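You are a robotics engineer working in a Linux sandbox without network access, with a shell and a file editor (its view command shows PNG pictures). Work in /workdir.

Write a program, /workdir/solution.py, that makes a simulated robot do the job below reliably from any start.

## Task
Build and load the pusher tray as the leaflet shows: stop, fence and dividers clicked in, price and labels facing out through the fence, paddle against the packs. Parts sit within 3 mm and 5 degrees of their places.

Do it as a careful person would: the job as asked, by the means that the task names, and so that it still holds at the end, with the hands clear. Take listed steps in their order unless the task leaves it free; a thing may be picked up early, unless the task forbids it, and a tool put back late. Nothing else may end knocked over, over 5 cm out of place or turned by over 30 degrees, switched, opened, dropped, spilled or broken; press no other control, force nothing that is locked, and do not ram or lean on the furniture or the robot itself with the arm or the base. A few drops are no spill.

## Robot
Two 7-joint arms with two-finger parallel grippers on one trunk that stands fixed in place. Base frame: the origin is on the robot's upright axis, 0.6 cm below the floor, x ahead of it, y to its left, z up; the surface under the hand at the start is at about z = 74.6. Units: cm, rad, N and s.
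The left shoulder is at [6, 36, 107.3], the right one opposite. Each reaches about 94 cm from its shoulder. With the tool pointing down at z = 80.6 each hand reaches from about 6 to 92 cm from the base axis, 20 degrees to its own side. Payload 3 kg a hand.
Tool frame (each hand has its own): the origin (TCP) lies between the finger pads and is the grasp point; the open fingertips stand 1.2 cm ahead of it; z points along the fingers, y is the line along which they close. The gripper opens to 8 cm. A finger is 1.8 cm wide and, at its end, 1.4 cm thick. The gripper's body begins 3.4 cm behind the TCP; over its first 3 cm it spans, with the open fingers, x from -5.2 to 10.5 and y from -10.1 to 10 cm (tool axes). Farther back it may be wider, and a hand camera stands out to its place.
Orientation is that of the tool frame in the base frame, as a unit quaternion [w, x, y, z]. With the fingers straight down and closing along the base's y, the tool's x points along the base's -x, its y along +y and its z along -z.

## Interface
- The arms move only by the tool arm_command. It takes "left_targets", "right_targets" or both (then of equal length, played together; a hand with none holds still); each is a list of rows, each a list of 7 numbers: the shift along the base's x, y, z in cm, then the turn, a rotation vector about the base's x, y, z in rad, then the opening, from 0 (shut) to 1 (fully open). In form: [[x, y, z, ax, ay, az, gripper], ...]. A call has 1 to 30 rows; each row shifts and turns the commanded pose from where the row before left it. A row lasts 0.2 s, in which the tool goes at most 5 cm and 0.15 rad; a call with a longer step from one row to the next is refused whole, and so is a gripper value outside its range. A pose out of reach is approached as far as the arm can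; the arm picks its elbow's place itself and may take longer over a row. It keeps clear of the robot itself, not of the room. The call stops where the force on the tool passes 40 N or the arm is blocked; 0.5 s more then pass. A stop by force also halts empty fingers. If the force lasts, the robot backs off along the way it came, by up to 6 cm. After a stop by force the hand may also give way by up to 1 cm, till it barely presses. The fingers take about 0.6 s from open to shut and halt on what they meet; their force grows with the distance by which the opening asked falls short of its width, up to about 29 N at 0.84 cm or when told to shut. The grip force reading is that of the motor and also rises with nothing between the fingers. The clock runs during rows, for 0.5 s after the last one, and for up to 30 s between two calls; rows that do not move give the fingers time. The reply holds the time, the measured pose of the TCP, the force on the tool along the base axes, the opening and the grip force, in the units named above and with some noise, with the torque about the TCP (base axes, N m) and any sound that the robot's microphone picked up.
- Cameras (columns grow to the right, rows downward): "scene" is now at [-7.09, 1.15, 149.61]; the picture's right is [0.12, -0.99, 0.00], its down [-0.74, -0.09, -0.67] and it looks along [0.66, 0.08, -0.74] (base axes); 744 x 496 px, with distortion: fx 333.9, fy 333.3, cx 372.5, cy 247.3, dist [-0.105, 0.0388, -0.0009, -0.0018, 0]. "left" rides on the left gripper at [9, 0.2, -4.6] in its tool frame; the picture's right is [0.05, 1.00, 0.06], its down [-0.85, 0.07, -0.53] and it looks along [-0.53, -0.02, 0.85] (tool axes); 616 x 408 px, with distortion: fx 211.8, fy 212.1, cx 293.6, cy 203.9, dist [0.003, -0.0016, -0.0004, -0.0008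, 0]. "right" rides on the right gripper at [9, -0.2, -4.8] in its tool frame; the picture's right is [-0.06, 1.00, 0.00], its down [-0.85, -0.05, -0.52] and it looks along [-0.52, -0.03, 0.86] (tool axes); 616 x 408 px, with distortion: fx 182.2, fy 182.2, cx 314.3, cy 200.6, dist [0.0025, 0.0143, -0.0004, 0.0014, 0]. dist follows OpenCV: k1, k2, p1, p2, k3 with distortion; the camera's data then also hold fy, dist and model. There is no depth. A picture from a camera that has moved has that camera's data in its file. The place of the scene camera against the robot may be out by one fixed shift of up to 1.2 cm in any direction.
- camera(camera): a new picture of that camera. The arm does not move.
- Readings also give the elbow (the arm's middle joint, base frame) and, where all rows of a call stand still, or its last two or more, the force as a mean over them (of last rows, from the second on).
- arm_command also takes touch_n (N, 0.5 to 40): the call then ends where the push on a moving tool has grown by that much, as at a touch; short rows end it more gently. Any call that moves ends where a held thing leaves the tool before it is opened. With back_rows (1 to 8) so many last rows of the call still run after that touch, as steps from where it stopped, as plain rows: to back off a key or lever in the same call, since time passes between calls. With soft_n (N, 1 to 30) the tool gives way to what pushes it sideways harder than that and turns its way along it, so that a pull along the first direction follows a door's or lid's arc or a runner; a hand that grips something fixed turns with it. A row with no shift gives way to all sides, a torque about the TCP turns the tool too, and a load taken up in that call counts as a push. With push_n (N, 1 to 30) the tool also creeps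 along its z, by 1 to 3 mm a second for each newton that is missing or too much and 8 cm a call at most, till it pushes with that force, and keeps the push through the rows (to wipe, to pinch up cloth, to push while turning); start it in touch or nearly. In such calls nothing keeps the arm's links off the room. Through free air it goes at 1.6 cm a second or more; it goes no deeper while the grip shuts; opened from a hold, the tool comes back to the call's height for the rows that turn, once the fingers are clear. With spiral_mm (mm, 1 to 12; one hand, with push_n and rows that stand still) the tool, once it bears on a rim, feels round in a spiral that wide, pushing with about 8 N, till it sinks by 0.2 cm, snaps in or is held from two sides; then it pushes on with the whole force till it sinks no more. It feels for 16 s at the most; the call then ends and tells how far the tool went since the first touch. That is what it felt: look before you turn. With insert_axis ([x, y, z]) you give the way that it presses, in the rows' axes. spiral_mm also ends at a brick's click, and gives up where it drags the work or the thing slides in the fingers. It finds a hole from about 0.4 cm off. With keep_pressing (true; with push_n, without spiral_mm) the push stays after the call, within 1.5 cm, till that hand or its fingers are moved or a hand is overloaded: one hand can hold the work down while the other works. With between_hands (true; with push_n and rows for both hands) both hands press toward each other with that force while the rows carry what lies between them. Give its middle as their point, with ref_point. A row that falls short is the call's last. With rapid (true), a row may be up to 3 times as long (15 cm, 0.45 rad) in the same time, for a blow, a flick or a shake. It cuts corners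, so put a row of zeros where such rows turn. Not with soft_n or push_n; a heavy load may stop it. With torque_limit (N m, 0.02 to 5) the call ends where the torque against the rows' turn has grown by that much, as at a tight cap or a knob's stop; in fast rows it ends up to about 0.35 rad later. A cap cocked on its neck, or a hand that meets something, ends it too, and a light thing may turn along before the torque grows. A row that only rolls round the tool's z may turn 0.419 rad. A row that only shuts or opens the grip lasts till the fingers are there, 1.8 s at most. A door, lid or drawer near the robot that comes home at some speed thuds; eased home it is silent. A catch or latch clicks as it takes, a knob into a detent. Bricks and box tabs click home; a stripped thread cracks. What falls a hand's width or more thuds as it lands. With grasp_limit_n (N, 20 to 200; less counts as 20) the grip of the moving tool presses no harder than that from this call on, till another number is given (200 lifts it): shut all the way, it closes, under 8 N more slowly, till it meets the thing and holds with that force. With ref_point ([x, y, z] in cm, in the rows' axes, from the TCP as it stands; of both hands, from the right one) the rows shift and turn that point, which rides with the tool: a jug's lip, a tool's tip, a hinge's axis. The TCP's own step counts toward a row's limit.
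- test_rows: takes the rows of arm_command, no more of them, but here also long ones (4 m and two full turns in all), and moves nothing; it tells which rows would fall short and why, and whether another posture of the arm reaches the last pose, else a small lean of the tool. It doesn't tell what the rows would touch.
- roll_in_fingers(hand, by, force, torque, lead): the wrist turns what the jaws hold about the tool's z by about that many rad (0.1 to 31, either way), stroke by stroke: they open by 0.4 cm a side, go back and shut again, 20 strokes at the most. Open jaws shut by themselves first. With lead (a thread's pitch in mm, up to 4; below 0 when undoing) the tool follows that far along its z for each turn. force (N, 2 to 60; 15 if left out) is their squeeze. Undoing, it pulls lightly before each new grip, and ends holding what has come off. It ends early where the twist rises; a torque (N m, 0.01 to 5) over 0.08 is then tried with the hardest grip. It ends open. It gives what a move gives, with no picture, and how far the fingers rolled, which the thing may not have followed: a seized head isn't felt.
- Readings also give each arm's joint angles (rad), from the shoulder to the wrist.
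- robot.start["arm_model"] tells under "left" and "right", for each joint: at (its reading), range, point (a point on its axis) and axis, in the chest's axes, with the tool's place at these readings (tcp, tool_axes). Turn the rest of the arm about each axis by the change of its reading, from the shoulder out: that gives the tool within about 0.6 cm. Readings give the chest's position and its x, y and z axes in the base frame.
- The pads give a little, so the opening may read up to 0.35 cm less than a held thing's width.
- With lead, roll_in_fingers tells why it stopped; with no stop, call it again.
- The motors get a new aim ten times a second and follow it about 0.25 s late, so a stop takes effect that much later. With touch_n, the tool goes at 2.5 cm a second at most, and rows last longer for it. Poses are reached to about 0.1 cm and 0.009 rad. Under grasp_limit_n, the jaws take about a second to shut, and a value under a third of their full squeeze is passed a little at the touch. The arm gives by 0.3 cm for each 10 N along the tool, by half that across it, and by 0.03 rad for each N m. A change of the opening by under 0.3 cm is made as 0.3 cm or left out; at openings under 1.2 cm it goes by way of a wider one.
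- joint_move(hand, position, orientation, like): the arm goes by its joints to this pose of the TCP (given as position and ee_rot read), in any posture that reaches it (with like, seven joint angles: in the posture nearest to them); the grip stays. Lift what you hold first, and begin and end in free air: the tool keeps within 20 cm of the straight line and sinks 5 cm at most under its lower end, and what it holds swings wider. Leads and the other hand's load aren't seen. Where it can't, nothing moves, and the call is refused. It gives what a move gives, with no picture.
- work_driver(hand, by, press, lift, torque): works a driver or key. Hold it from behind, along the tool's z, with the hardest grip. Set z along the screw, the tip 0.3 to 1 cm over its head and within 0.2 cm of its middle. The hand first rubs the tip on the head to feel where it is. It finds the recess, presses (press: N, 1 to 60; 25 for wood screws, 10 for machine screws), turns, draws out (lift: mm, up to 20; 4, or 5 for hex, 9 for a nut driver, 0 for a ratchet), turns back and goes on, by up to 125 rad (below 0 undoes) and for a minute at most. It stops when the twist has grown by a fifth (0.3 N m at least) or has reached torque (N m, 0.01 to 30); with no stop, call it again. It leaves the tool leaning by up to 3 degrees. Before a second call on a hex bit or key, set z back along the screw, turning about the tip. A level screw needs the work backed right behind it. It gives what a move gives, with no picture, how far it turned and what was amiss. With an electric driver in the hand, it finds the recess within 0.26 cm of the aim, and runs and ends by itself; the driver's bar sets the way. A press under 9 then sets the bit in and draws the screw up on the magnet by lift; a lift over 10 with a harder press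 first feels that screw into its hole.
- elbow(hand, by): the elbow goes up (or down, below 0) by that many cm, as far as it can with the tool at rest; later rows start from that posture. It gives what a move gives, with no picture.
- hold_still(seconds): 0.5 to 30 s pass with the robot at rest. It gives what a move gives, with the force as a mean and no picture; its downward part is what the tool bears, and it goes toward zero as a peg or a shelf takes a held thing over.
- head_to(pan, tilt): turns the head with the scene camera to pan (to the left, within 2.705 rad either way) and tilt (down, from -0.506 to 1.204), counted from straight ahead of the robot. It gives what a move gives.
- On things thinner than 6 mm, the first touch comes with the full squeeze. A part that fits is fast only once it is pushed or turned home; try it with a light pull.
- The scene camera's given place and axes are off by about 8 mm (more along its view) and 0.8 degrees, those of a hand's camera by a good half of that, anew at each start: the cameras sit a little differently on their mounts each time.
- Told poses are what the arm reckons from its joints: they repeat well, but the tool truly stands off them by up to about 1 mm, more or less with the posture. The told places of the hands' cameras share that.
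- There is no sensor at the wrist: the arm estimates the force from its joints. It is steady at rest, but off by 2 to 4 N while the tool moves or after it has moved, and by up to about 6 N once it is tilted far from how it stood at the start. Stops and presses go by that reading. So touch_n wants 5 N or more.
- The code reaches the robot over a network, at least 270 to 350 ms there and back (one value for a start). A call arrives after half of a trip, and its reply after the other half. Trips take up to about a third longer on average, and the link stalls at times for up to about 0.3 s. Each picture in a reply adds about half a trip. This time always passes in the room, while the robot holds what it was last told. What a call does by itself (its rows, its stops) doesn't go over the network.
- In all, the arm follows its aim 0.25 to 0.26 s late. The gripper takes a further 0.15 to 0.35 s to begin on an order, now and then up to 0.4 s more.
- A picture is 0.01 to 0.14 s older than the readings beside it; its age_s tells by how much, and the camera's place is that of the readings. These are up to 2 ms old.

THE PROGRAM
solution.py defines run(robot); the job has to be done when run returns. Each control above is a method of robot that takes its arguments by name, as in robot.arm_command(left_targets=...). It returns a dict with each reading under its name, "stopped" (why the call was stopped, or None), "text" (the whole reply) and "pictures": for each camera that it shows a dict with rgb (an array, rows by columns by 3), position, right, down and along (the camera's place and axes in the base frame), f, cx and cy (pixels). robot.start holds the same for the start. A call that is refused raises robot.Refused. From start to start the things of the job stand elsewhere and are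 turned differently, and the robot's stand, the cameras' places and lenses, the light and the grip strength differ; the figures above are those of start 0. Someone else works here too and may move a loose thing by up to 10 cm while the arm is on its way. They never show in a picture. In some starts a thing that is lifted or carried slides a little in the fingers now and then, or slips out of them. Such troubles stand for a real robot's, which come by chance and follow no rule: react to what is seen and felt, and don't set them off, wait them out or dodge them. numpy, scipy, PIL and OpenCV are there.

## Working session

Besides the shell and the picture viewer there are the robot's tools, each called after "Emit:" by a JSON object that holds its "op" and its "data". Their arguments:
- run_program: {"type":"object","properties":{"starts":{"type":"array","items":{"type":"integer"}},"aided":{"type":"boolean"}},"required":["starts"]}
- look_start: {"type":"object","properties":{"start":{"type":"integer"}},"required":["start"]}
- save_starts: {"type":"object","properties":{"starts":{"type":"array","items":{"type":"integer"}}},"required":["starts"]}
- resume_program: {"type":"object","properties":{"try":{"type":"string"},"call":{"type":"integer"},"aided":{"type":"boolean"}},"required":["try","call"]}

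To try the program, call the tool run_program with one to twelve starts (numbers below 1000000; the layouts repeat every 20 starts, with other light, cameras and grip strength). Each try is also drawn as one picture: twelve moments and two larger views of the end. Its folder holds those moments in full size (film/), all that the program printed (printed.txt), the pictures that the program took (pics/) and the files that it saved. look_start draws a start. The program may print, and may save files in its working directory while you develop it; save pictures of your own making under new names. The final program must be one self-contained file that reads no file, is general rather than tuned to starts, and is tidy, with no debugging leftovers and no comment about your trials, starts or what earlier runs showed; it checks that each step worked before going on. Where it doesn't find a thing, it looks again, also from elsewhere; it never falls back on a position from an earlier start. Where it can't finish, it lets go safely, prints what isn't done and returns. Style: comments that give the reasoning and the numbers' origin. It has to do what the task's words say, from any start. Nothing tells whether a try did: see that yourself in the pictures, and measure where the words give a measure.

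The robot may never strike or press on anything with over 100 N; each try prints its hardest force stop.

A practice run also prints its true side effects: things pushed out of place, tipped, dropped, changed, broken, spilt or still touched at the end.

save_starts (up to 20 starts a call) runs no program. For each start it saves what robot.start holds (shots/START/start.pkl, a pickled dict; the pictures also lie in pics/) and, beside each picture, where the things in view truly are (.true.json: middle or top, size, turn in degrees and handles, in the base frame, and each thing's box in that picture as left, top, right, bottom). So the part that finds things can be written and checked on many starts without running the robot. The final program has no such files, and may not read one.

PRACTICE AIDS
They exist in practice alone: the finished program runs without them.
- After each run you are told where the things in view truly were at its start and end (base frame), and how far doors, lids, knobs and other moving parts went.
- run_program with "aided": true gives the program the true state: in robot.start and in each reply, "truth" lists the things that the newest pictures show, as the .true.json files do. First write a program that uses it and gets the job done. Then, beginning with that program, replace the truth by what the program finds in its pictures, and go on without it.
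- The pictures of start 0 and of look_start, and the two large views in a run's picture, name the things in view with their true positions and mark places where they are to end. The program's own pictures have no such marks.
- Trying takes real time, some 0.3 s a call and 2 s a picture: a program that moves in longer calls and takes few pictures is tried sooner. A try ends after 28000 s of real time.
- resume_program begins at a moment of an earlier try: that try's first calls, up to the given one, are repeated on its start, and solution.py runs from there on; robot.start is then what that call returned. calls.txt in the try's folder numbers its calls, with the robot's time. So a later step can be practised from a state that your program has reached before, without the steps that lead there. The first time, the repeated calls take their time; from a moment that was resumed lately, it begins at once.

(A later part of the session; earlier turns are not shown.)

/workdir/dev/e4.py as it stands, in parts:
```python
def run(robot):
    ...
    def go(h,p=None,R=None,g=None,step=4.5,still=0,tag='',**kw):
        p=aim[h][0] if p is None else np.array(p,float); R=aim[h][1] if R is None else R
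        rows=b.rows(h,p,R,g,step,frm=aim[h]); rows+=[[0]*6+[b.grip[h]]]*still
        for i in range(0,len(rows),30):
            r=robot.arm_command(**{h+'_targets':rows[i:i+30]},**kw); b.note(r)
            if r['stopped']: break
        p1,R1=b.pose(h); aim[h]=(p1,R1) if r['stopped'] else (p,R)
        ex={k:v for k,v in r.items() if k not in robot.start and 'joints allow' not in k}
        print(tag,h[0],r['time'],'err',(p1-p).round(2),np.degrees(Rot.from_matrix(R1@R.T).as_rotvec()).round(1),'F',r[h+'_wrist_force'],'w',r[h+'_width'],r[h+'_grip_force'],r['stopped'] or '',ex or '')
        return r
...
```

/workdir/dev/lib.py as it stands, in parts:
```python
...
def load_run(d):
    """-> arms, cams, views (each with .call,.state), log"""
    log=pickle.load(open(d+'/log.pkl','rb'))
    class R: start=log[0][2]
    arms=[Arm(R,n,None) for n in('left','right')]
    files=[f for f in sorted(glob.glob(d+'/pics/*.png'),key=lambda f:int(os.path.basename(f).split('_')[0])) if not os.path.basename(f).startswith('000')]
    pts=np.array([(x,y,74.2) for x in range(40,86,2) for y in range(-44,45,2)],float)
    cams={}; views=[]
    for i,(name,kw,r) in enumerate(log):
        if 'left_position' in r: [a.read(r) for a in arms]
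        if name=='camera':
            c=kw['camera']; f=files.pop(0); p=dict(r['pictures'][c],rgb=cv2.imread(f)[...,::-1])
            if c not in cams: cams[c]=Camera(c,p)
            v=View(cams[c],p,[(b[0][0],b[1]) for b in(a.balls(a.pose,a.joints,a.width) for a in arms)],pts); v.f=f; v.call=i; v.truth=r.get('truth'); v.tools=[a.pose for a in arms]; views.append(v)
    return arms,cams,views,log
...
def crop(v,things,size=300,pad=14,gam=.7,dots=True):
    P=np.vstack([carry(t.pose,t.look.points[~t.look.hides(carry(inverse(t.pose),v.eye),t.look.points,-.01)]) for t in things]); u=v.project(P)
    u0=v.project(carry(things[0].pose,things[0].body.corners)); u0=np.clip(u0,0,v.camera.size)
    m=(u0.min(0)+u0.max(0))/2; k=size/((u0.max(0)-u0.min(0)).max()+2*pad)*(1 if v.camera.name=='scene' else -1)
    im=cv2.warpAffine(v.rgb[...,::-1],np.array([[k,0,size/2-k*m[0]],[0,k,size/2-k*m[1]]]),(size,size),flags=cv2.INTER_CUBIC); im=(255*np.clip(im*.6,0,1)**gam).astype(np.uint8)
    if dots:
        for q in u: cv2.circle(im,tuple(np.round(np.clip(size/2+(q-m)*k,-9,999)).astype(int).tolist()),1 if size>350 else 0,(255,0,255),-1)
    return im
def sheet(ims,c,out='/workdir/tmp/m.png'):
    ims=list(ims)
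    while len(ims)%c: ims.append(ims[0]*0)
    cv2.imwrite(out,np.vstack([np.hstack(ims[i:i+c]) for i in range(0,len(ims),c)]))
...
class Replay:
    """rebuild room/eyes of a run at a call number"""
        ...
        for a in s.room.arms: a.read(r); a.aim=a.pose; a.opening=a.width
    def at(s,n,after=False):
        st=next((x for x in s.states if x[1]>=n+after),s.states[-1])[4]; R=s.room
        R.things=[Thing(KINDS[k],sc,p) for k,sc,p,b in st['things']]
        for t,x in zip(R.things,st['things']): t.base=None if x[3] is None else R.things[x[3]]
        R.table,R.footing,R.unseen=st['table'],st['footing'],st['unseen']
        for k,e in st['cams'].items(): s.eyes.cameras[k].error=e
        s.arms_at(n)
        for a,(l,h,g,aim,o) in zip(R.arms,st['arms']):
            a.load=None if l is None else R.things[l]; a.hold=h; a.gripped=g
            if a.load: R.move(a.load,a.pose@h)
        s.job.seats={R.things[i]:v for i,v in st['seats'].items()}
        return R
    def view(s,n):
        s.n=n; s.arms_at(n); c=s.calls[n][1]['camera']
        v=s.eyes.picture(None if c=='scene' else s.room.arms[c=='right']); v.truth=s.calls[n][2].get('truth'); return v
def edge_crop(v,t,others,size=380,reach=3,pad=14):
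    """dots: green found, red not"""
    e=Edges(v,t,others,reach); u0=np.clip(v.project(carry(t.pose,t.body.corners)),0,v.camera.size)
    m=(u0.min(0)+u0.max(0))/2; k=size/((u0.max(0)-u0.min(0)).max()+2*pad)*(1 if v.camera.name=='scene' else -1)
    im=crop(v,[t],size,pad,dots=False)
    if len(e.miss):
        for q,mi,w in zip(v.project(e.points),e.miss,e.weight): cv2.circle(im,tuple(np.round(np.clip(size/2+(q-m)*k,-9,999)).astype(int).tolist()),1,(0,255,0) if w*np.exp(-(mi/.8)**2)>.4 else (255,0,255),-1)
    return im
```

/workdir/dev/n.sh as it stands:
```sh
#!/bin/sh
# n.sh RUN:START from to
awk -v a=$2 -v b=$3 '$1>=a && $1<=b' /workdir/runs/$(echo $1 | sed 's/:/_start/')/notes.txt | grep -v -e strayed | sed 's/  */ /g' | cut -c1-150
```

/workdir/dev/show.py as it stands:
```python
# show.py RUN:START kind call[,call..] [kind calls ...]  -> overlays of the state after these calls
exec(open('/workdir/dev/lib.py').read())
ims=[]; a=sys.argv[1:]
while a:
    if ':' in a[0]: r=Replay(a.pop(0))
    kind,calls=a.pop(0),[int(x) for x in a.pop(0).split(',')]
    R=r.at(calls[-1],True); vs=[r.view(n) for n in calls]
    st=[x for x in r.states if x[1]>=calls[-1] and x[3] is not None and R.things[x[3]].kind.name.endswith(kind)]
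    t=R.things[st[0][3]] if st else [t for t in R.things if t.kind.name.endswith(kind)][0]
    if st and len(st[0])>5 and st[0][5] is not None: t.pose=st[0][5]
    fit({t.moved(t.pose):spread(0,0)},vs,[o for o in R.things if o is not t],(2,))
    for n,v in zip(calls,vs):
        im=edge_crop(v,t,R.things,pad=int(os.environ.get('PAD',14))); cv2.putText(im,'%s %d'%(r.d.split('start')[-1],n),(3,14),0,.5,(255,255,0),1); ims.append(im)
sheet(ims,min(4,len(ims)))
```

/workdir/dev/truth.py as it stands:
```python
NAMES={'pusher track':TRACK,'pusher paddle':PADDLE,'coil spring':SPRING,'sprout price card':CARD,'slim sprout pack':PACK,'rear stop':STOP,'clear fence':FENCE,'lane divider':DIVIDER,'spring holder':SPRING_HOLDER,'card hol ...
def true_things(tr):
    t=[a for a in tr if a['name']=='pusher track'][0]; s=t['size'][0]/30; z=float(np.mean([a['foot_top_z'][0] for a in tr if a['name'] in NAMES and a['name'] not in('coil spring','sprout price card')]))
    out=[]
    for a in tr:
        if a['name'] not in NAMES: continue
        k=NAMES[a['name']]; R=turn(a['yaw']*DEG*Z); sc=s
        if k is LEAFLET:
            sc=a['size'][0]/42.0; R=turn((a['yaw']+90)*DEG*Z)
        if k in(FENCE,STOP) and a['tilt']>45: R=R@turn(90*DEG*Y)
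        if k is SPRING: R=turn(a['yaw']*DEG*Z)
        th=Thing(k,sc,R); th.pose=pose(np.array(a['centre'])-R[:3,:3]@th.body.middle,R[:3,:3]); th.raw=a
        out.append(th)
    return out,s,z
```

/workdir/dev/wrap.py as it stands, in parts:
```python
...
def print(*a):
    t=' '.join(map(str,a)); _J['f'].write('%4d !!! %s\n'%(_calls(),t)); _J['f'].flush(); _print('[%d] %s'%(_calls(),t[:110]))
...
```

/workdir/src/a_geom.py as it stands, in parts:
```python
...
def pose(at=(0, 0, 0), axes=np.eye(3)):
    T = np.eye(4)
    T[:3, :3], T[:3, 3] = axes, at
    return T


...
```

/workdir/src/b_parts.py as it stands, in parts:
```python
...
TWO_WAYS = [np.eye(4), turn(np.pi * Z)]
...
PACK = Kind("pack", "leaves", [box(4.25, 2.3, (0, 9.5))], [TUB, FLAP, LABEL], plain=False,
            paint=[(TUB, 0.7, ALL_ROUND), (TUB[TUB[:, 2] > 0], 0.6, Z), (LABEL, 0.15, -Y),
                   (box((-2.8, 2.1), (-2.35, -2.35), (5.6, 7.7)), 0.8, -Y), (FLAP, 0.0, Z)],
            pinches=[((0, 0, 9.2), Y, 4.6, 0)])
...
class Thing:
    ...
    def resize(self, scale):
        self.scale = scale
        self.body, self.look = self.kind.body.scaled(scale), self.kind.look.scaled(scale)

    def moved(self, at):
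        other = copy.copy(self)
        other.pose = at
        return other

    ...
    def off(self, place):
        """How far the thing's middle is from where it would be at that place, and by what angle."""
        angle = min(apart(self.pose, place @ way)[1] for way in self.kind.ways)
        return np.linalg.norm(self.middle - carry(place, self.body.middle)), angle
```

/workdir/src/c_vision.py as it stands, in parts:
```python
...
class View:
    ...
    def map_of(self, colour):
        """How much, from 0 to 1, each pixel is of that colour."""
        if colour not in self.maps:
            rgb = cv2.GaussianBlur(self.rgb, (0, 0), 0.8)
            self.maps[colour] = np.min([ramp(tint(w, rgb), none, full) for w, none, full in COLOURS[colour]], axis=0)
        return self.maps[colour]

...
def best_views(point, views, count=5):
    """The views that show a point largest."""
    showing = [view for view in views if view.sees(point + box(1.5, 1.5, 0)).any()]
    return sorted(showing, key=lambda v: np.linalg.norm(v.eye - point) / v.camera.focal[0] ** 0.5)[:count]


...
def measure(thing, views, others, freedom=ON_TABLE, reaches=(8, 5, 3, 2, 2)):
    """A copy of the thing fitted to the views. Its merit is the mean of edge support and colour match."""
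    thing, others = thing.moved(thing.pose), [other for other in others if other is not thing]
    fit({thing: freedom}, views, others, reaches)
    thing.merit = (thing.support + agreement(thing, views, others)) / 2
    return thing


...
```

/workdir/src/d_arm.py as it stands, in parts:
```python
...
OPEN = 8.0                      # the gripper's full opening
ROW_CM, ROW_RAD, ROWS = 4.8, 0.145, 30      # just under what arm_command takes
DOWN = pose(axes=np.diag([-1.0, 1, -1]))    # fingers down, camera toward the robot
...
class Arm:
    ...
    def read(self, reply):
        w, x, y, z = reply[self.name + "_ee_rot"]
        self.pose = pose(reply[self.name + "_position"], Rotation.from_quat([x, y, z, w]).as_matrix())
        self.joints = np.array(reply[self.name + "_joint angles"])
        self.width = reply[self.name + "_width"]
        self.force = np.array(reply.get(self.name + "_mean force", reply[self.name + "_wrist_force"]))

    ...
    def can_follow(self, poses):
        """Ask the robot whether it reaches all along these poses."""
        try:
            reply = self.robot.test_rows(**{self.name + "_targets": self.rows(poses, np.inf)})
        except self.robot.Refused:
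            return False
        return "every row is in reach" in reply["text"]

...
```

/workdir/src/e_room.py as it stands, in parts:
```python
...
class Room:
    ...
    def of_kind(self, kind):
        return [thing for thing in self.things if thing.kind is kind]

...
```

View /workdir/runs/011_start1/film.png

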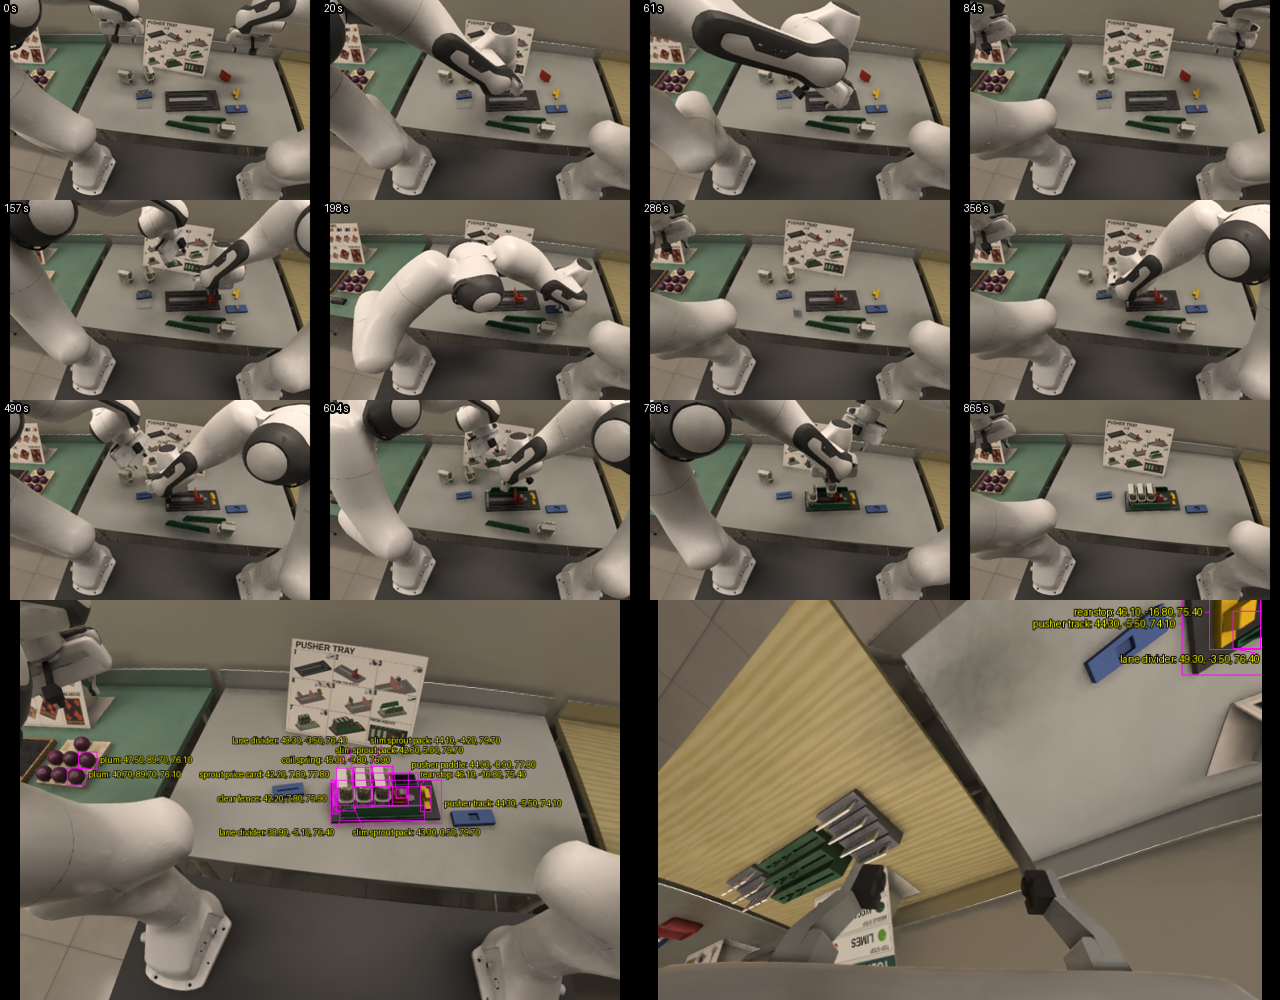

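```bash
cd /workdir && cat > dev/c.py <<'EOF'
# c.py RUN:START hand from to
import pickle,sys,glob,numpy as np
np.set_printoptions(precision=2,suppress=True,linewidth=170)
d='/workdir/runs/'+sys.argv[1].replace(':','_start'); h={'l':'left','r':'right'}[sys.argv[2]]
calls=[l for l in pickle.load(open(d+'/log.pkl','rb')) if l[0]!='test_rows']
r=list(map(int,sys.argv[3:]))
for a,b in zip(r[::2],r[1::2]):
  for i in range(a,min(b+1,len(calls))):
    n,kw,x=calls[i]
    if n=='camera': print(i,'cam',kw['camera']); continue
    if 'refused' in x: print(i,n,x); continue
    if kw.get('hand',h)!=h or n=='arm_command' and h+'_targets' not in kw: continue
    print(i,n[:5],len(kw.get(h+'_targets',[])),x['time'],np.array(x[h+'_position']),'w',x[h+'_width'],'g',x[h+'_grip_force'],'F',np.array(x[h+'_wrist_force']),(x['stopped'] or '')[22:60],x.get('heard') or '')
EOF
python dev/c.py 011:0 r 54 56 71 74 158 164 184 190; python dev/c.py 011:2 l 54 64; dev/n.sh 011:2 47 110; PAD=25 python dev/show.py 011:0 fence 153 fence 155 fence 179 fence 181 fence 201 fence 203 fence 213,214
```

```text
54 arm_c 1 132.8 [ 76.84 -21.    81.26] w 0.34 g 28.8 F [-0.5 -0.5  2.4]  
55 arm_c 4 134.4 [ 76.81 -20.96  84.77] w 0.0 g 20.4 F [ 1.3 -0.3 -0.1] t hand): the held thing left the tool; 
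56 arm_c 1 135.8 [ 76.82 -20.96  84.78] w 1.5 g 0.1 F [ 1.2 -0.3  0.2]  
71 arm_c 1 164.0 [ 77.23 -21.48  81.25] w 0.34 g 29.2 F [0.3 0.6 1.4]  
72 arm_c 4 165.6 [ 77.19 -21.45  84.7 ] w 0.34 g 28.9 F [-0.6  0.1 -0.9]  
73 joint 0 169.3 [ 64.37 -10.96  84.96] w 0.0 g 20.4 F [1.  1.1 1.2] the held thing left the tool; the comm 
74 arm_c 1 170.4 [ 64.42 -10.96  84.96] w 1.5 g 0.1 F [1.3 0.5 1.2]  
158 arm_c 1 315.9 [41.2  22.59 76.34] w 4.26 g 28.6 F [-1.5 -1.5 -0.8]  
159 arm_c 4 317.7 [41.22 22.54 79.79] w 3.26 g 0.1 F [-1.6 -1.1 -0.2] t hand): the held thing left the tool; 
160 arm_c 6 319.8 [41.2  22.54 92.85] w 0.0 g 20.3 F [-0.5  0.4 -1.9]  
161 joint 0 322.0 [59.09 -4.08 89.91] w 0.0 g 20.6 F [-2.   0.3  0.8]  
162 joint 0 324.1 [ 59.4  -22.75  92.82] w 0.0 g 20.2 F [1.9 0.8 0.8]  
163 arm_c 4 325.7 [ 59.4  -22.76  84.14] w 0.0 g 20.1 F [ 1.7 -0.1  1. ]  
164 arm_c 1 327.6 [ 59.39 -22.78  84.11] w 1.5 g 0.1 F [ 1.2 -0.6  1.2]  
184 arm_c 1 374.1 [40.67 22.73 76.36] w 4.26 g 28.9 F [-0.6 -0.2 -0.7]  
185 arm_c 4 375.7 [40.72 22.69 79.89] w 4.26 g 29.4 F [-1.2  0.1 -1. ]  
186 arm_c 8 378.2 [40.69 22.74 96.8 ] w 4.26 g 29.2 F [-0.1 -0.5 -1.6]  
187 joint 0 380.5 [56.11  0.52 93.97] w 4.26 g 28.6 F [-2.2 -1.2  0.1]  
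188 joint 0 382.9 [ 58.8  -21.81  96.66] w 4.26 g 29.4 F [-2.7 -0.8  1.1]  
189 arm_c 6 384.9 [ 58.8  -21.83  84.08] w 4.24 g 28.9 F [-1.8 -0.8  1.7]  
190 cam right
54 cam left
55 arm_c 1 142.0 [74.83 28.66 82.63] w 2.83 g 0.1 F [-1.4 -1.5  0.5]  
56 arm_c 11 145.1 [74.81 28.67 79.97] w 2.83 g 0.0 F [ 0.3 -0.7  2.2]  
57 arm_c 1 146.8 [74.83 28.69 80.04] w 0.39 g 39.0 F [-0.3 -2.7  2.9]  
58 arm_c 4 148.4 [74.75 28.69 83.49] w 0.39 g 38.8 F [-1.7 -0.2 -1.3]  
59 arm_c 10 151.6 [74.83 28.7  87.49] w 0.39 g 39.5 F [-1.5 -0.1 -1.2]  
60 arm_c 10 153.4 [74.83 28.72 89.11] w 0.0 g 27.5 F [ 0.1 -1.7 -0.8]  hand): the held thing left the tool;  
61 arm_c 5 158.3 [74.82 28.73 99.61] w 0.0 g 27.5 F [-0.7 -0.2 -2.3]  
62 joint 0 162.9 [62.58 17.84 99.68] w 0.0 g 27.5 F [-0.4 -0.5  0.4]  
63 arm_c 8 165.5 [62.59 17.88 82.72] w 0.0 g 27.4 F [ 0.3 -2.3  0.5]  
64 arm_c 1 167.4 [62.55 17.86 82.68] w 1.5 g 0.0 F [ 0.2 -1.4 -0.7]  
 48 97 search divider sup 0.78 mer 0.87 err(0.48 -0.20 -0.01|0 t0) 
 48 97 search divider sup 0.72 mer 0.85 err(0.37 -0.03 0.02|0 t0) 
 48 97 search paddle sup 0.76 mer 0.87 err(-0.23 -0.33 -0.01|1 t0) 
 48 97 search stop sup 0.51 mer 0.67 err(-0.27 0.92 0.08|0 t90) 
 48 97 search spring holder sup 0.87 mer 0.89 err(0.15 0.58 0.07|0 t0) 
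 48 97 search card holder sup 0.72 mer 0.75 err(0.03 0.65 0.05|0 t0) 
 48 97 search pack sup 0.65 mer 0.75 err(-0.38 -0.47 -0.04|0 t0) 
 48 97 search pack sup 0.49 mer 0.68 err(-0.27 -0.73 -0.04|180 t0) 
 48 97 search pack sup 0.48 mer 0.63 err(5.04 -13.66 -2.36|140 t0) 
 48 97 search fence sup 0.56 mer 0.75 err(0.37 -0.63 0.11|180 t90) 
 48 97 search divider sup 0.78 mer 0.87 err(0.48 -0.20 -0.01|0 t0) 
 48 97 search divider sup 0.72 mer 0.84 err(0.36 -0.02 0.03|0 t0) 
 48 97 search paddle sup 0.73 mer 0.85 err(-0.25 -0.34 -0.00|1 t0) 
 48 97 search stop sup 0.51 mer 0.67 err(-0.27 0.92 0.08|0 t90) 
 48 97 search spring holder sup 0.75 mer 0.81 err(0.15 0.59 0.07|0 t0) 
 48 97 search card holder sup 0.72 mer 0.75 err(0.03 0.65 0.06|0 t0) 
 48 97 search pack sup 0.59 mer 0.72 err(-0.30 -0.39 -0.06|1 t0) 
 48 97 search pack sup 0.48 mer 0.66 err(0.02 -0.61 -0.06|180 t0) 
 48 97 search pack sup 0.45 mer 0.62 err(3.45 -12.66 -2.38|140 t0) 
 48 97 search fence sup 0.56 mer 0.75 err(0.37 -0.63 0.11|180 t90) 
 48 97 survey 
 48 97 STEP fit_paddle 68.73
 48 97 plan paddle 0.18 1.00 1.00 0.00
 52 135 confirm paddle sup 0.67 moved 0.44 0.6 err(0.10 -0.08 -0.01|1 t0) 0.94
 54 140 confirm paddle sup 0.61 moved 0.07 0.2 err(0.04 -0.04 -0.02|1 t0) 0.93
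 57 147 grip paddle 0.39 0.38 0.04 -0.02 0.10
 58 !!! Trouble: the left arm has no clear way
 59 152 plan paddle 3.09 1.00 1.00 0.00
 59 !!! Trouble: the left arm has no clear way
 60 153 plan paddle 4.27 1.00 0.00 0.00
 63 !!! Trouble: the paddle has slipped out of the fingers
 72 182 search paddle sup 0.81 mer 0.89 err(0.01 -0.23 0.02|90 t90) 
 72 182 plan paddle 9.24 1.00 0.00 0.00
 74 191 confirm paddle sup 0.78 moved 0.19 0.3 err(0.06 -0.42 0.01|90 t90) 0.97
 76 195 confirm paddle sup 0.64 moved 0.05 0.3 err(0.02 -0.43 -0.02|90 t90) 0.97
 79 203 grip paddle 3.79 2.86 -0.03 -0.05 0.05
 79 !!! Trouble: the fingers missed the paddle
 81 208 plan paddle 12.41 1.00 0.00 0.00
 84 214 confirm paddle sup 0.79 moved 0.04 0.1 err(0.08 -0.42 -0.02|90 t90) 0.97
 86 219 confirm paddle sup 0.67 moved 0.06 0.2 err(0.05 -0.47 -0.05|90 t90) 0.97
 89 227 grip paddle 3.78 2.86 -0.09 0.02 0.01
 89 !!! Trouble: the fingers missed the paddle
 91 231 plan paddle 15.43 1.00 0.00 0.00
 94 240 confirm paddle sup 0.79 moved 0.11 0.7 err(0.07 -0.39 -0.05|90 t90) 0.97
 96 244 confirm paddle sup 0.68 moved 0.06 0.2 err(0.04 -0.43 -0.07|90 t90) 0.97
 99 252 grip paddle 3.81 2.86 -0.06 -0.09 0.01
 99 !!! Trouble: the fingers missed the paddle
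 99 252 STEP finish 89.36
 102 !!! Not done: slide the paddle on; put the spring in; click the fence in; click the stop in; put the price card in; leave the card's holder where
 102 259 END 89.39
```

View /workdir/tmp/m.png

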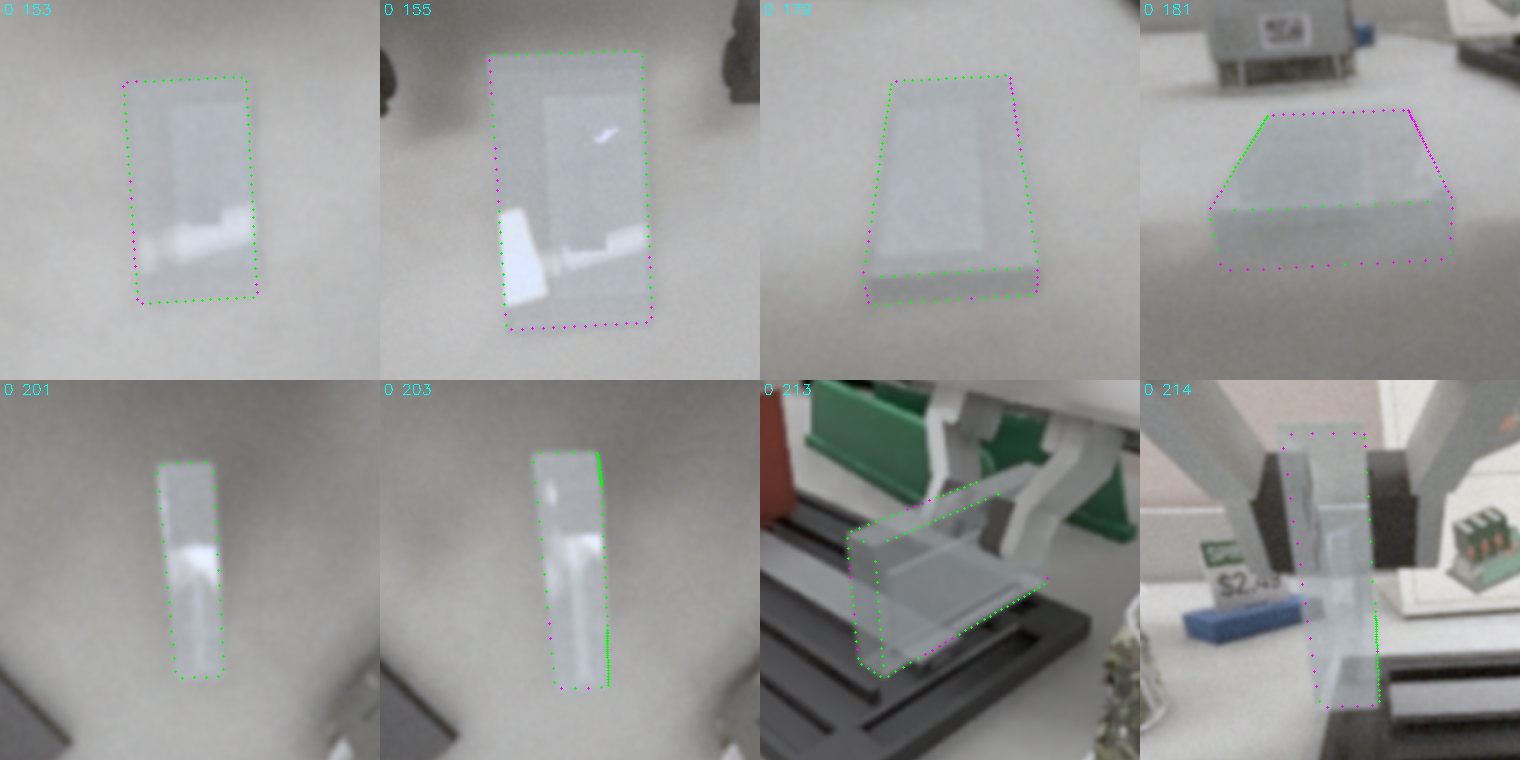

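```bash
cd /workdir && dev/n.sh 011:4 115 150 | head -22; echo; dev/n.sh 011:5 50 130 | grep -v search; echo; dev/n.sh 011:7 112 129; echo; dev/n.sh 011:1 255 460 | grep -v -e 'confirm track' -e plan
```

```text
 115 232 confirm track sup 0.84 moved 0.01 0.0 err(-0.07 0.11 -0.03|0 t0) 0.95
 115 232 confirm paddle sup 0.63 moved 0.09 1.1 err(0.01 -0.02 -0.11|1 t0) 0.96
 115 232 confirm spring sup 0.51 moved 0.09 0.5 err(-0.07 0.01 -0.02|1 t90) 0.00
 115 232 check spring 1.00 0.14 0.02
 115 232 STEP click_in 45.42
 115 232 plan fence 11.24 -1.00 0.00 0.00
 120 248 confirm fence sup 0.66 moved 0.10 0.4 err(-0.07 0.01 -0.05|180 t90) 0.95
 122 254 confirm fence sup 0.28 moved 0.06 0.6 err(-0.03 -0.03 -0.05|180 t90) 0.66
 132 270 search fence sup 0.71 mer 0.84 err(-0.03 -0.00 -0.05|180 t90) 
 132 270 plan fence 11.26 -1.00 0.00 0.00
 136 284 confirm fence sup 0.66 moved 0.05 0.1 err(-0.07 0.00 -0.06|180 t90) 0.95
 138 290 confirm fence sup 0.26 moved 0.06 1.1 err(-0.05 0.06 -0.06|179 t90) 0.64
 147 306 search fence sup 0.70 mer 0.83 err(-0.03 0.01 -0.05|180 t90) 
 147 306 plan fence 11.26 -1.00 0.00 0.00

 71 158 survey 
 71 158 STEP fit_paddle 69.39
 71 158 plan paddle 2.04 -1.00 1.00 0.00
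 73 179 confirm paddle sup 0.74 moved 0.12 1.0 err(0.15 0.13 0.02|0 t0) 0.97
 75 182 confirm paddle sup 0.78 moved 0.07 0.1 err(0.19 0.19 -0.01|0 t0) 0.98
 78 192 grip paddle 2.92 3.06 -0.05 0.04 0.07
 79 !!! Trouble: the right arm has no clear way
 80 197 plan paddle 3.25 -1.00 1.00 0.00
 86 209 load paddle sup 0.69 moved 0.10 1.1 err(-0.02 0.12 0.08|1 t0) 7.00 0.83
 95 222 lower paddle 0.00 -0.01 -0.03 0.05
 101 234 load paddle sup 0.67 moved 0.06 0.2 err(-0.01 -0.03 0.05|1 t1) 7.00 0.81
 101 234 slide paddle 0.00 1.00 -0.60 -2.10 2.50 -0.03 -0.05 0.10 -0.02 0.06
 103 239 load paddle sup 0.00 moved 0.00 0.0 err(-0.01 0.03 0.04|1 t0) 7.00 0.83
 103 239 slide paddle 0.00 0.00 -0.10 -3.20 2.60 -0.03 -0.05 0.06 0.03 0.05
 104 !!! Trouble: the paddle does not slide on to the rail
 105 246 plan paddle 3.27 -1.00 1.00 0.00
 111 255 load paddle sup 0.74 moved 0.03 0.2 err(-0.03 0.06 0.11|1 t0) 1.00 0.84
 120 268 lower paddle 0.00 0.05 0.01 0.03
 126 283 load paddle sup 0.70 moved 0.02 0.1 err(-0.02 0.08 0.03|1 t0) 7.00 0.81
 126 283 slide paddle 0.00 1.00 -1.50 -1.30 3.70 -0.01 -0.02 -0.04 0.10 0.04
 128 287 load paddle sup 0.00 moved 0.00 0.0 err(-0.04 0.09 0.04|1 t0) 7.00 0.80
 128 287 slide paddle 0.00 0.00 -1.10 -1.80 3.90 -0.01 -0.02 -0.05 0.13 0.05
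 129 !!! Trouble: the paddle does not slide on to the rail
 130 295 plan paddle 3.28 -1.00 1.00 0.00

 114 239 confirm track sup 0.87 moved 0.02 0.0 err(0.03 0.09 -0.08|0 t0) 0.97
 114 239 confirm paddle sup 0.71 moved 0.17 1.0 err(0.08 -0.00 -0.27|1 t0) 0.96
 114 239 confirm spring sup 0.66 moved 0.09 0.2 err(0.01 0.00 -0.14|1 t90) 0.00
 114 239 check spring 1.00 0.18 0.02
 114 239 STEP click_in 50.07
 114 239 plan fence 10.25 -1.00 0.00 0.00
 118 253 confirm fence sup 0.67 moved 0.03 0.3 err(-0.02 0.08 -0.05|180 t90) 0.92
 120 259 confirm fence sup 0.78 moved 0.05 0.0 err(-0.05 0.11 -0.07|180 t90) 0.93
 123 265 grip fence 4.46 4.53 -0.05 -0.01 0.10
 128 275 load fence sup 0.42 moved 0.51 13.0 err(-0.43 0.32 -0.23|113 t90) 7.00 0.00
 128 !!! Trouble: the fence has slid too far in the fingers
 129 !!! Trouble: there is no way to move the fence

 262 509 confirm price card sup 0.64 moved 0.17 1.7 err(-0.09 -0.11 -0.19|4 t0) 0.32
 262 509 check price card 1.00 0.20 0.06
 262 509 STEP put_holder_back 52.27
 262 509 STEP click_in 52.28
 264 513 confirm divider sup 0.82 moved 0.05 0.1 err(-0.07 -0.01 -0.03|0 t0) 0.96
 266 517 confirm divider sup 0.88 moved 0.10 0.1 err(-0.08 0.08 -0.03|0 t0) 0.96
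 269 524 grip divider 0.62 0.58 -0.07 -0.07 0.04
 270 !!! Trouble: the left arm has no clear way
 271 !!! Trouble: the left arm has no clear way
 275 537 load divider sup 0.83 moved 0.41 1.5 err(-0.05 0.14 0.36|2 t0) 1.00 0.00
 279 544 down divider 0.45
 288 560 confirm divider sup 0.72 moved 0.07 0.0 err(0.07 0.09 0.40|0 t0) 0.94
 290 564 confirm divider sup 0.82 moved 0.04 0.0 err(0.03 0.10 0.40|0 t0) 0.95
 293 571 grip divider 0.59 0.58 0.08 -0.06 0.03
 300 583 load divider sup 0.66 moved 0.42 1.2 err(-0.05 0.03 -0.02|1 t0) 7.00 0.83
 309 597 lower divider 0.00 -0.01 0.07 0.27
 317 610 press divider 1.00 0.01 0.04 0.27
 320 613 pressed divider 1.00 -2.20 -4.00 12.90 -0.00 0.03 0.14
 322 616 STEP click_in 55.77
 326 625 confirm divider sup 0.78 moved 0.09 0.1 err(-0.05 0.04 -0.04|0 t0) 0.94
 328 629 confirm divider sup 0.82 moved 0.02 0.1 err(-0.03 0.04 -0.03|0 t0) 0.95
 331 636 grip divider 0.62 0.58 0.06 -0.06 0.03
 338 648 load divider sup 0.68 moved 0.10 1.0 err(-0.03 0.12 0.07|1 t0) 7.00 0.90
 347 662 lower divider 0.00 0.05 0.03 0.22
 355 676 press divider 1.00 -0.01 -0.02 0.23
 359 680 pressed divider 1.00 -4.70 6.20 17.70 -0.01 0.01 0.10
 361 682 STEP load_outer_pack 57.93
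 366 692 confirm pack sup 0.70 moved 0.03 0.6 err(-0.06 0.05 -0.06|0 t0) 0.70
 369 701 grip pack 4.49 4.48 -0.01 -0.02 0.00
 376 715 load pack sup 0.72 moved 0.08 0.6 err(0.01 -0.04 -0.07|1 t0) 1.00 0.84
 387 734 lower pack 0.00 0.04 -0.01 0.02
 398 746 confirm pack sup 0.69 moved 0.05 0.3 err(0.06 0.01 0.05|0 t0) 0.60
 398 746 check pack 1.00 0.14 0.01
 398 746 STEP load_outer_pack 59.01
 403 757 confirm pack sup 0.56 moved 0.04 0.5 err(-0.16 -0.06 -0.08|3 t0) 0.65
 406 766 grip pack 4.52 4.48 -0.05 -0.02 -0.08
 412 777 load pack sup 0.71 moved 0.10 2.2 err(0.01 -0.00 -0.05|1 t0) 1.00 0.88
 424 799 lower pack 0.00 0.02 -0.02 -0.01
 430 805 confirm pack sup 0.64 moved 0.08 0.4 err(0.07 -0.03 0.02|1 t0) 0.59
 430 805 check pack 1.00 0.13 0.01
 430 805 STEP load_middle_pack 60.08
 434 817 confirm pack sup 0.60 moved 0.11 0.5 err(-0.02 0.08 -0.03|0 t0) 0.68
 437 826 grip pack 4.49 4.48 0.02 0.00 -0.11
 445 840 load pack sup 0.67 moved 0.04 0.7 err(0.06 0.06 -0.08|1 t0) 7.00 0.92
 453 855 confirm pack sup 0.57 moved 0.16 0.4 err(-0.08 -0.04 -0.04|0 t0) 0.59
 453 855 check pack 1.00 0.16 0.01
 453 855 STEP inspect 62.02
 453 855 STEP finish 62.04
 456 !!! The tray is built and loaded.
 456 865 END 62.08
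```

```bash
cd /workdir && PAD=25 python dev/show.py 011:5 paddle 100,101 paddle 103 011:2 paddle 74 paddle 76 011:7 fence 128 011:4 fence 122 011:1 card 262; dev/n.sh 011:5 0 71 | cut -c1-100 | awk '$7<0.6 || $5!="sup"' | head -30
```

```text
 0 0 STEP survey 0.52
 51 95 search spring holder sup 0.89 mer 0.90 err(0.09 -0.08 -0.00|0 t0) 
 51 95 search card holder sup 0.85 mer 0.86 
 51 95 search spring holder sup 0.89 mer 0.90 err(0.09 -0.08 -0.00|0 t0) 
 51 95 search card holder sup 0.84 mer 0.86 
 71 158 survey 
 71 158 STEP fit_paddle 69.39
 71 158 plan paddle 2.04 -1.00 1.00 0.00Traceback (most recent call last):
  File "/workdir/dev/show.py", line 7, in <module>
    R=r.at(calls[-1],True); vs=[r.view(n) for n in calls]
                                ~~~~~~^^^
  File "<string>", line 74, in view
KeyError: 'camera'
```

View /workdir/tmp/m.png

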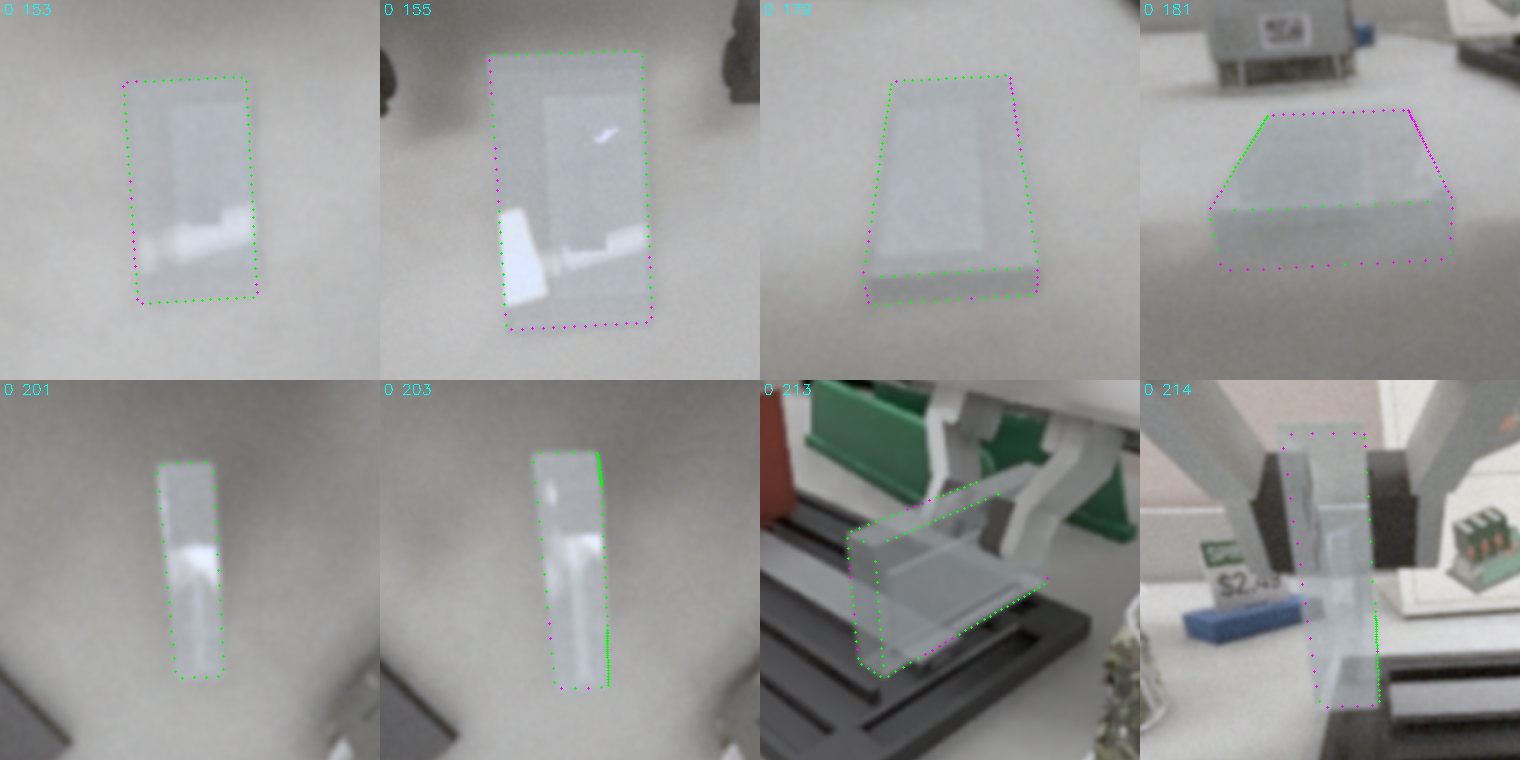

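```bash
cd /workdir && sed -i 's/R=r.at(calls\[-1\],True); vs=/calls=[n for n in calls if r.calls[n][0]=="camera"]; R=r.at(calls[-1],True); vs=/; s/^ims=\[\]; a=/os.path.exists("\/workdir\/tmp\/m.png") and os.remove("\/workdir\/tmp\/m.png"); ims=[]; a=/' dev/show.py; sed -i 's/def edge_crop(v,t,others,size=380/def edge_crop(v,t,others,size=300/' dev/lib.py; PAD=25 python dev/show.py 011:5 paddle 101 paddle 103 011:2 paddle 74 paddle 76 011:7 fence 128 011:4 fence 122 011:1 card 261,262; dev/n.sh 011:5 0 71 | cut -c1-100 | grep -e pack -e fence -e stop
```

```text
 51 95 search stop sup 0.78 mer 0.84 err(0.12 -0.03 0.01|0 t90) 
 51 95 search pack sup 0.69 mer 0.73 err(0.11 -0.03 0.06|1 t0) 
 51 95 search pack sup 0.62 mer 0.71 err(-0.09 0.10 0.03|0 t0) 
 51 95 search pack sup 0.49 mer 0.38 err(38.32 16.18 -2.48|169 t0) 
 51 95 search fence sup 0.66 mer 0.79 err(-0.06 -0.02 0.01|180 t90) 
 51 95 search stop sup 0.78 mer 0.84 err(0.11 -0.03 0.01|0 t90) 
 51 95 search pack sup 0.69 mer 0.73 err(0.11 -0.03 0.06|1 t0) 
 51 95 search pack sup 0.62 mer 0.71 err(-0.09 0.10 0.03|0 t0) 
 51 95 search fence sup 0.66 mer 0.79 err(-0.06 -0.02 0.01|180 t90) 
 71 158 search pack sup 0.43 mer 0.55 err(-1.06 -4.24 -2.46|96 t0) 
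 71 158 search pack sup 0.41 mer 0.54 err(-1.15 -4.19 -2.46|97 t0) 
```

View /workdir/tmp/m.png

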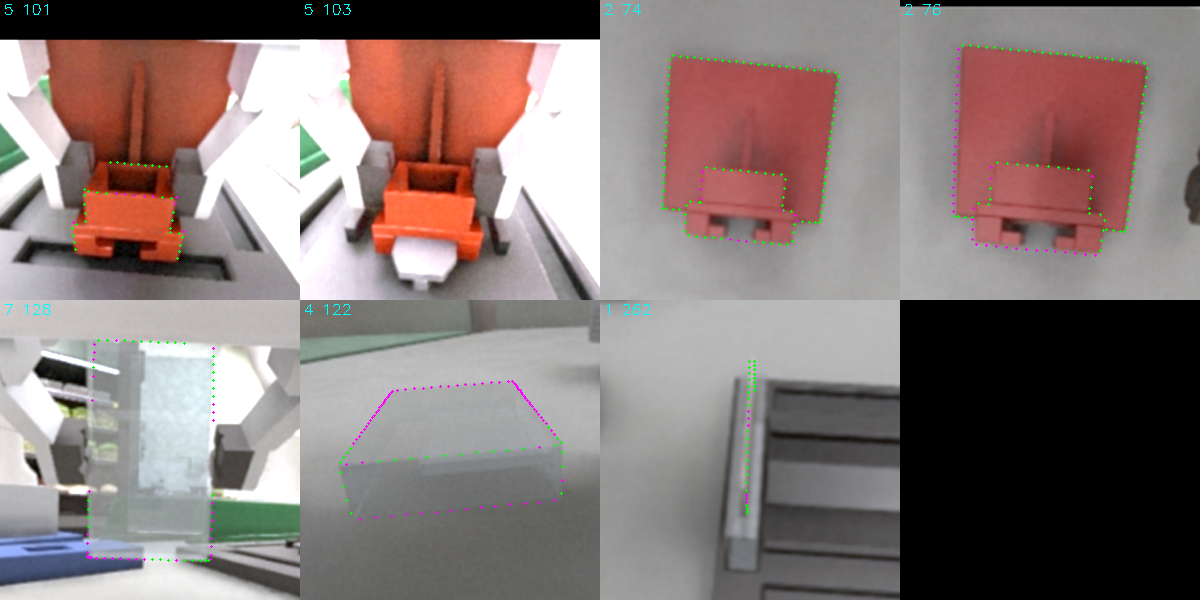

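```bash
cd /workdir && cat >> dev/lib.py <<'EOF'
def survey_views(r):
    end=[x[1] for x in r.states if x[2]=='survey']; end=end[0] if end else len(r.calls)-1
    R=r.at(end); ns=[n for n in range(end+1) if r.calls[n][0]=='camera' and r.calls[n][1]['camera']!='scene']
    vs=[r.view(n) for n in ns]
    for v,n in zip(vs,ns): v.n=n
    T={}
    for v in vs:
        for a in v.truth or []: T[(a['name'],tuple(np.round(np.array(a['centre'])/2)))]=a
    return R,vs,(true_things(list(T.values()))[0] if T else None)
EOF
cat > tmp/t11.py <<'EOF'
exec(open('/workdir/dev/lib.py').read())
ims=[]
for d in ('011:2','011:5'):
    r=Replay(d); R,vs,tr=survey_views(r)
    print([t.middle for t in R.of_kind(PACK)],len(vs))
    for t in tr:
        if t.kind is PACK:
            near=best_views(t.middle,vs[:16]); o=[x for x in tr if x is not t]
            ms=[measure(t.moved(t.pose@w),near,o) for w in TWO_WAYS]
            e=min(R.of_kind(PACK),key=lambda p:p.off(t.pose)[0]).off(t.pose)
            print(t.middle,[(round(m.support,2),round(m.merit,2)) for m in ms],[v.n for v in near],np.array(e))
            if e[0]>1 or e[1]>1: ims+=[crop(v,[t],240,dots=False) for v in near]
sheet(ims,5)
EOF
OMP_NUM_THREADS=1 python tmp/t11.py
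```

```text
[] 16Traceback (most recent call last):
  File "/workdir/tmp/t11.py", line 10, in <module>
    e=min(R.of_kind(PACK),key=lambda p:p.off(t.pose)[0]).off(t.pose)
      ~~~^^^^^^^^^^^^^^^^^^^^^^^^^^^^^^^^^^^^^^^^^^^^^^^
ValueError: min() iterable argument is empty
```

View /workdir/tmp/m.png

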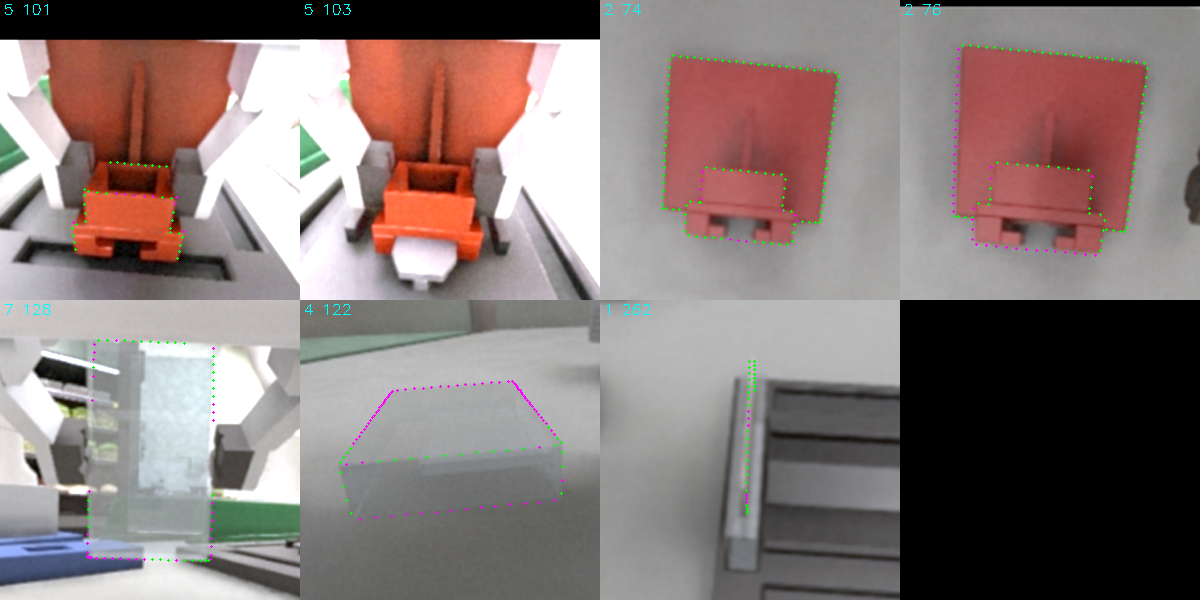

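```bash
cd /workdir && python - <<'EOF'
s=open('dev/lib.py').read()
s=s.replace("def at(s,n,after=False):\n        st=next((x for x in s.states if x[1]>=n+after),s.states[-1])[4]","def at(s,n,after=False,st=None):\n        st=(st or next((x for x in s.states if x[1]>=n+after),s.states[-1]))[4]")
s=s.replace("R=r.at(end); ns=","R=r.at(end,st=next((x for x in r.states if x[2]=='survey'),None)); ns=")
open('dev/lib.py','w').write(s)
EOF
OMP_NUM_THREADS=1 python tmp/t11.py
```

```text
[array([71.5 ,  4.61, 78.14]), array([54.72,  6.59, 78.14]), array([58.15, -5.46, 75.82])] 16
[71.8  5.  78.2] [(np.float64(0.48), np.float64(0.67)), (np.float64(0.44), np.float64(0.52))] [9, 26, 11, 13, 33] [0.5  0.01]
[54.7  7.2 78.2] [(np.float64(0.4), np.float64(0.55)), (np.float64(0.41), np.float64(0.58))] [9, 11, 26, 13, 35] [0.62 3.14]
[ 34.6 -30.9  78.2] [(np.float64(0.5), np.float64(0.61)), (np.float64(0.4), np.float64(0.5))] [46, 42, 13, 11, 48] [34.74  1.57]
[array([ 50.01, -35.43,  78.16]), array([55.71, 35.1 , 78.13]), array([55.95, 10.01, 75.64])] 24
[57.1 14.2 78.1] [(np.float64(0.64), np.float64(0.73)), (np.float64(0.48), np.float64(0.48))] [12, 37, 8, 28, 15] [5.   1.69]
[ 49.9 -35.4  78.1] [(np.float64(0.69), np.float64(0.69)), (np.float64(0.42), np.float64(0.39))] [24, 22, 49, 51, 26] [0.12 0.01]
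[55.8 35.  78.1] [(np.float64(0.65), np.float64(0.74)), (np.float64(0.5), np.float64(0.58))] [41, 39, 33, 17, 24] [0.14 0.  ]
```

```bash
cd /workdir && cat > tmp/t12.py <<'EOF'
exec(open('/workdir/dev/lib.py').read())
ims=[]
for d,ns in (('011:2',(9,11)),('011:5',(12,))):
    r=Replay(d); R,vs,tr=survey_views(r)
    for v in vs:
        if v.n in ns:
            ims+=[(255*np.clip(v.rgb[::-1,::-1,::-1]*.6,0,1)**.7).astype(np.uint8),cv2.cvtColor((v.map_of('leaves')[::-1,::-1]*255).astype(np.uint8),cv2.COLOR_GRAY2BGR)]
sheet([cv2.resize(i,None,fx=.9,fy=.9) for i in ims],2)
EOF
OMP_NUM_THREADS=1 python tmp/t12.py
```

```text
(no output)
```

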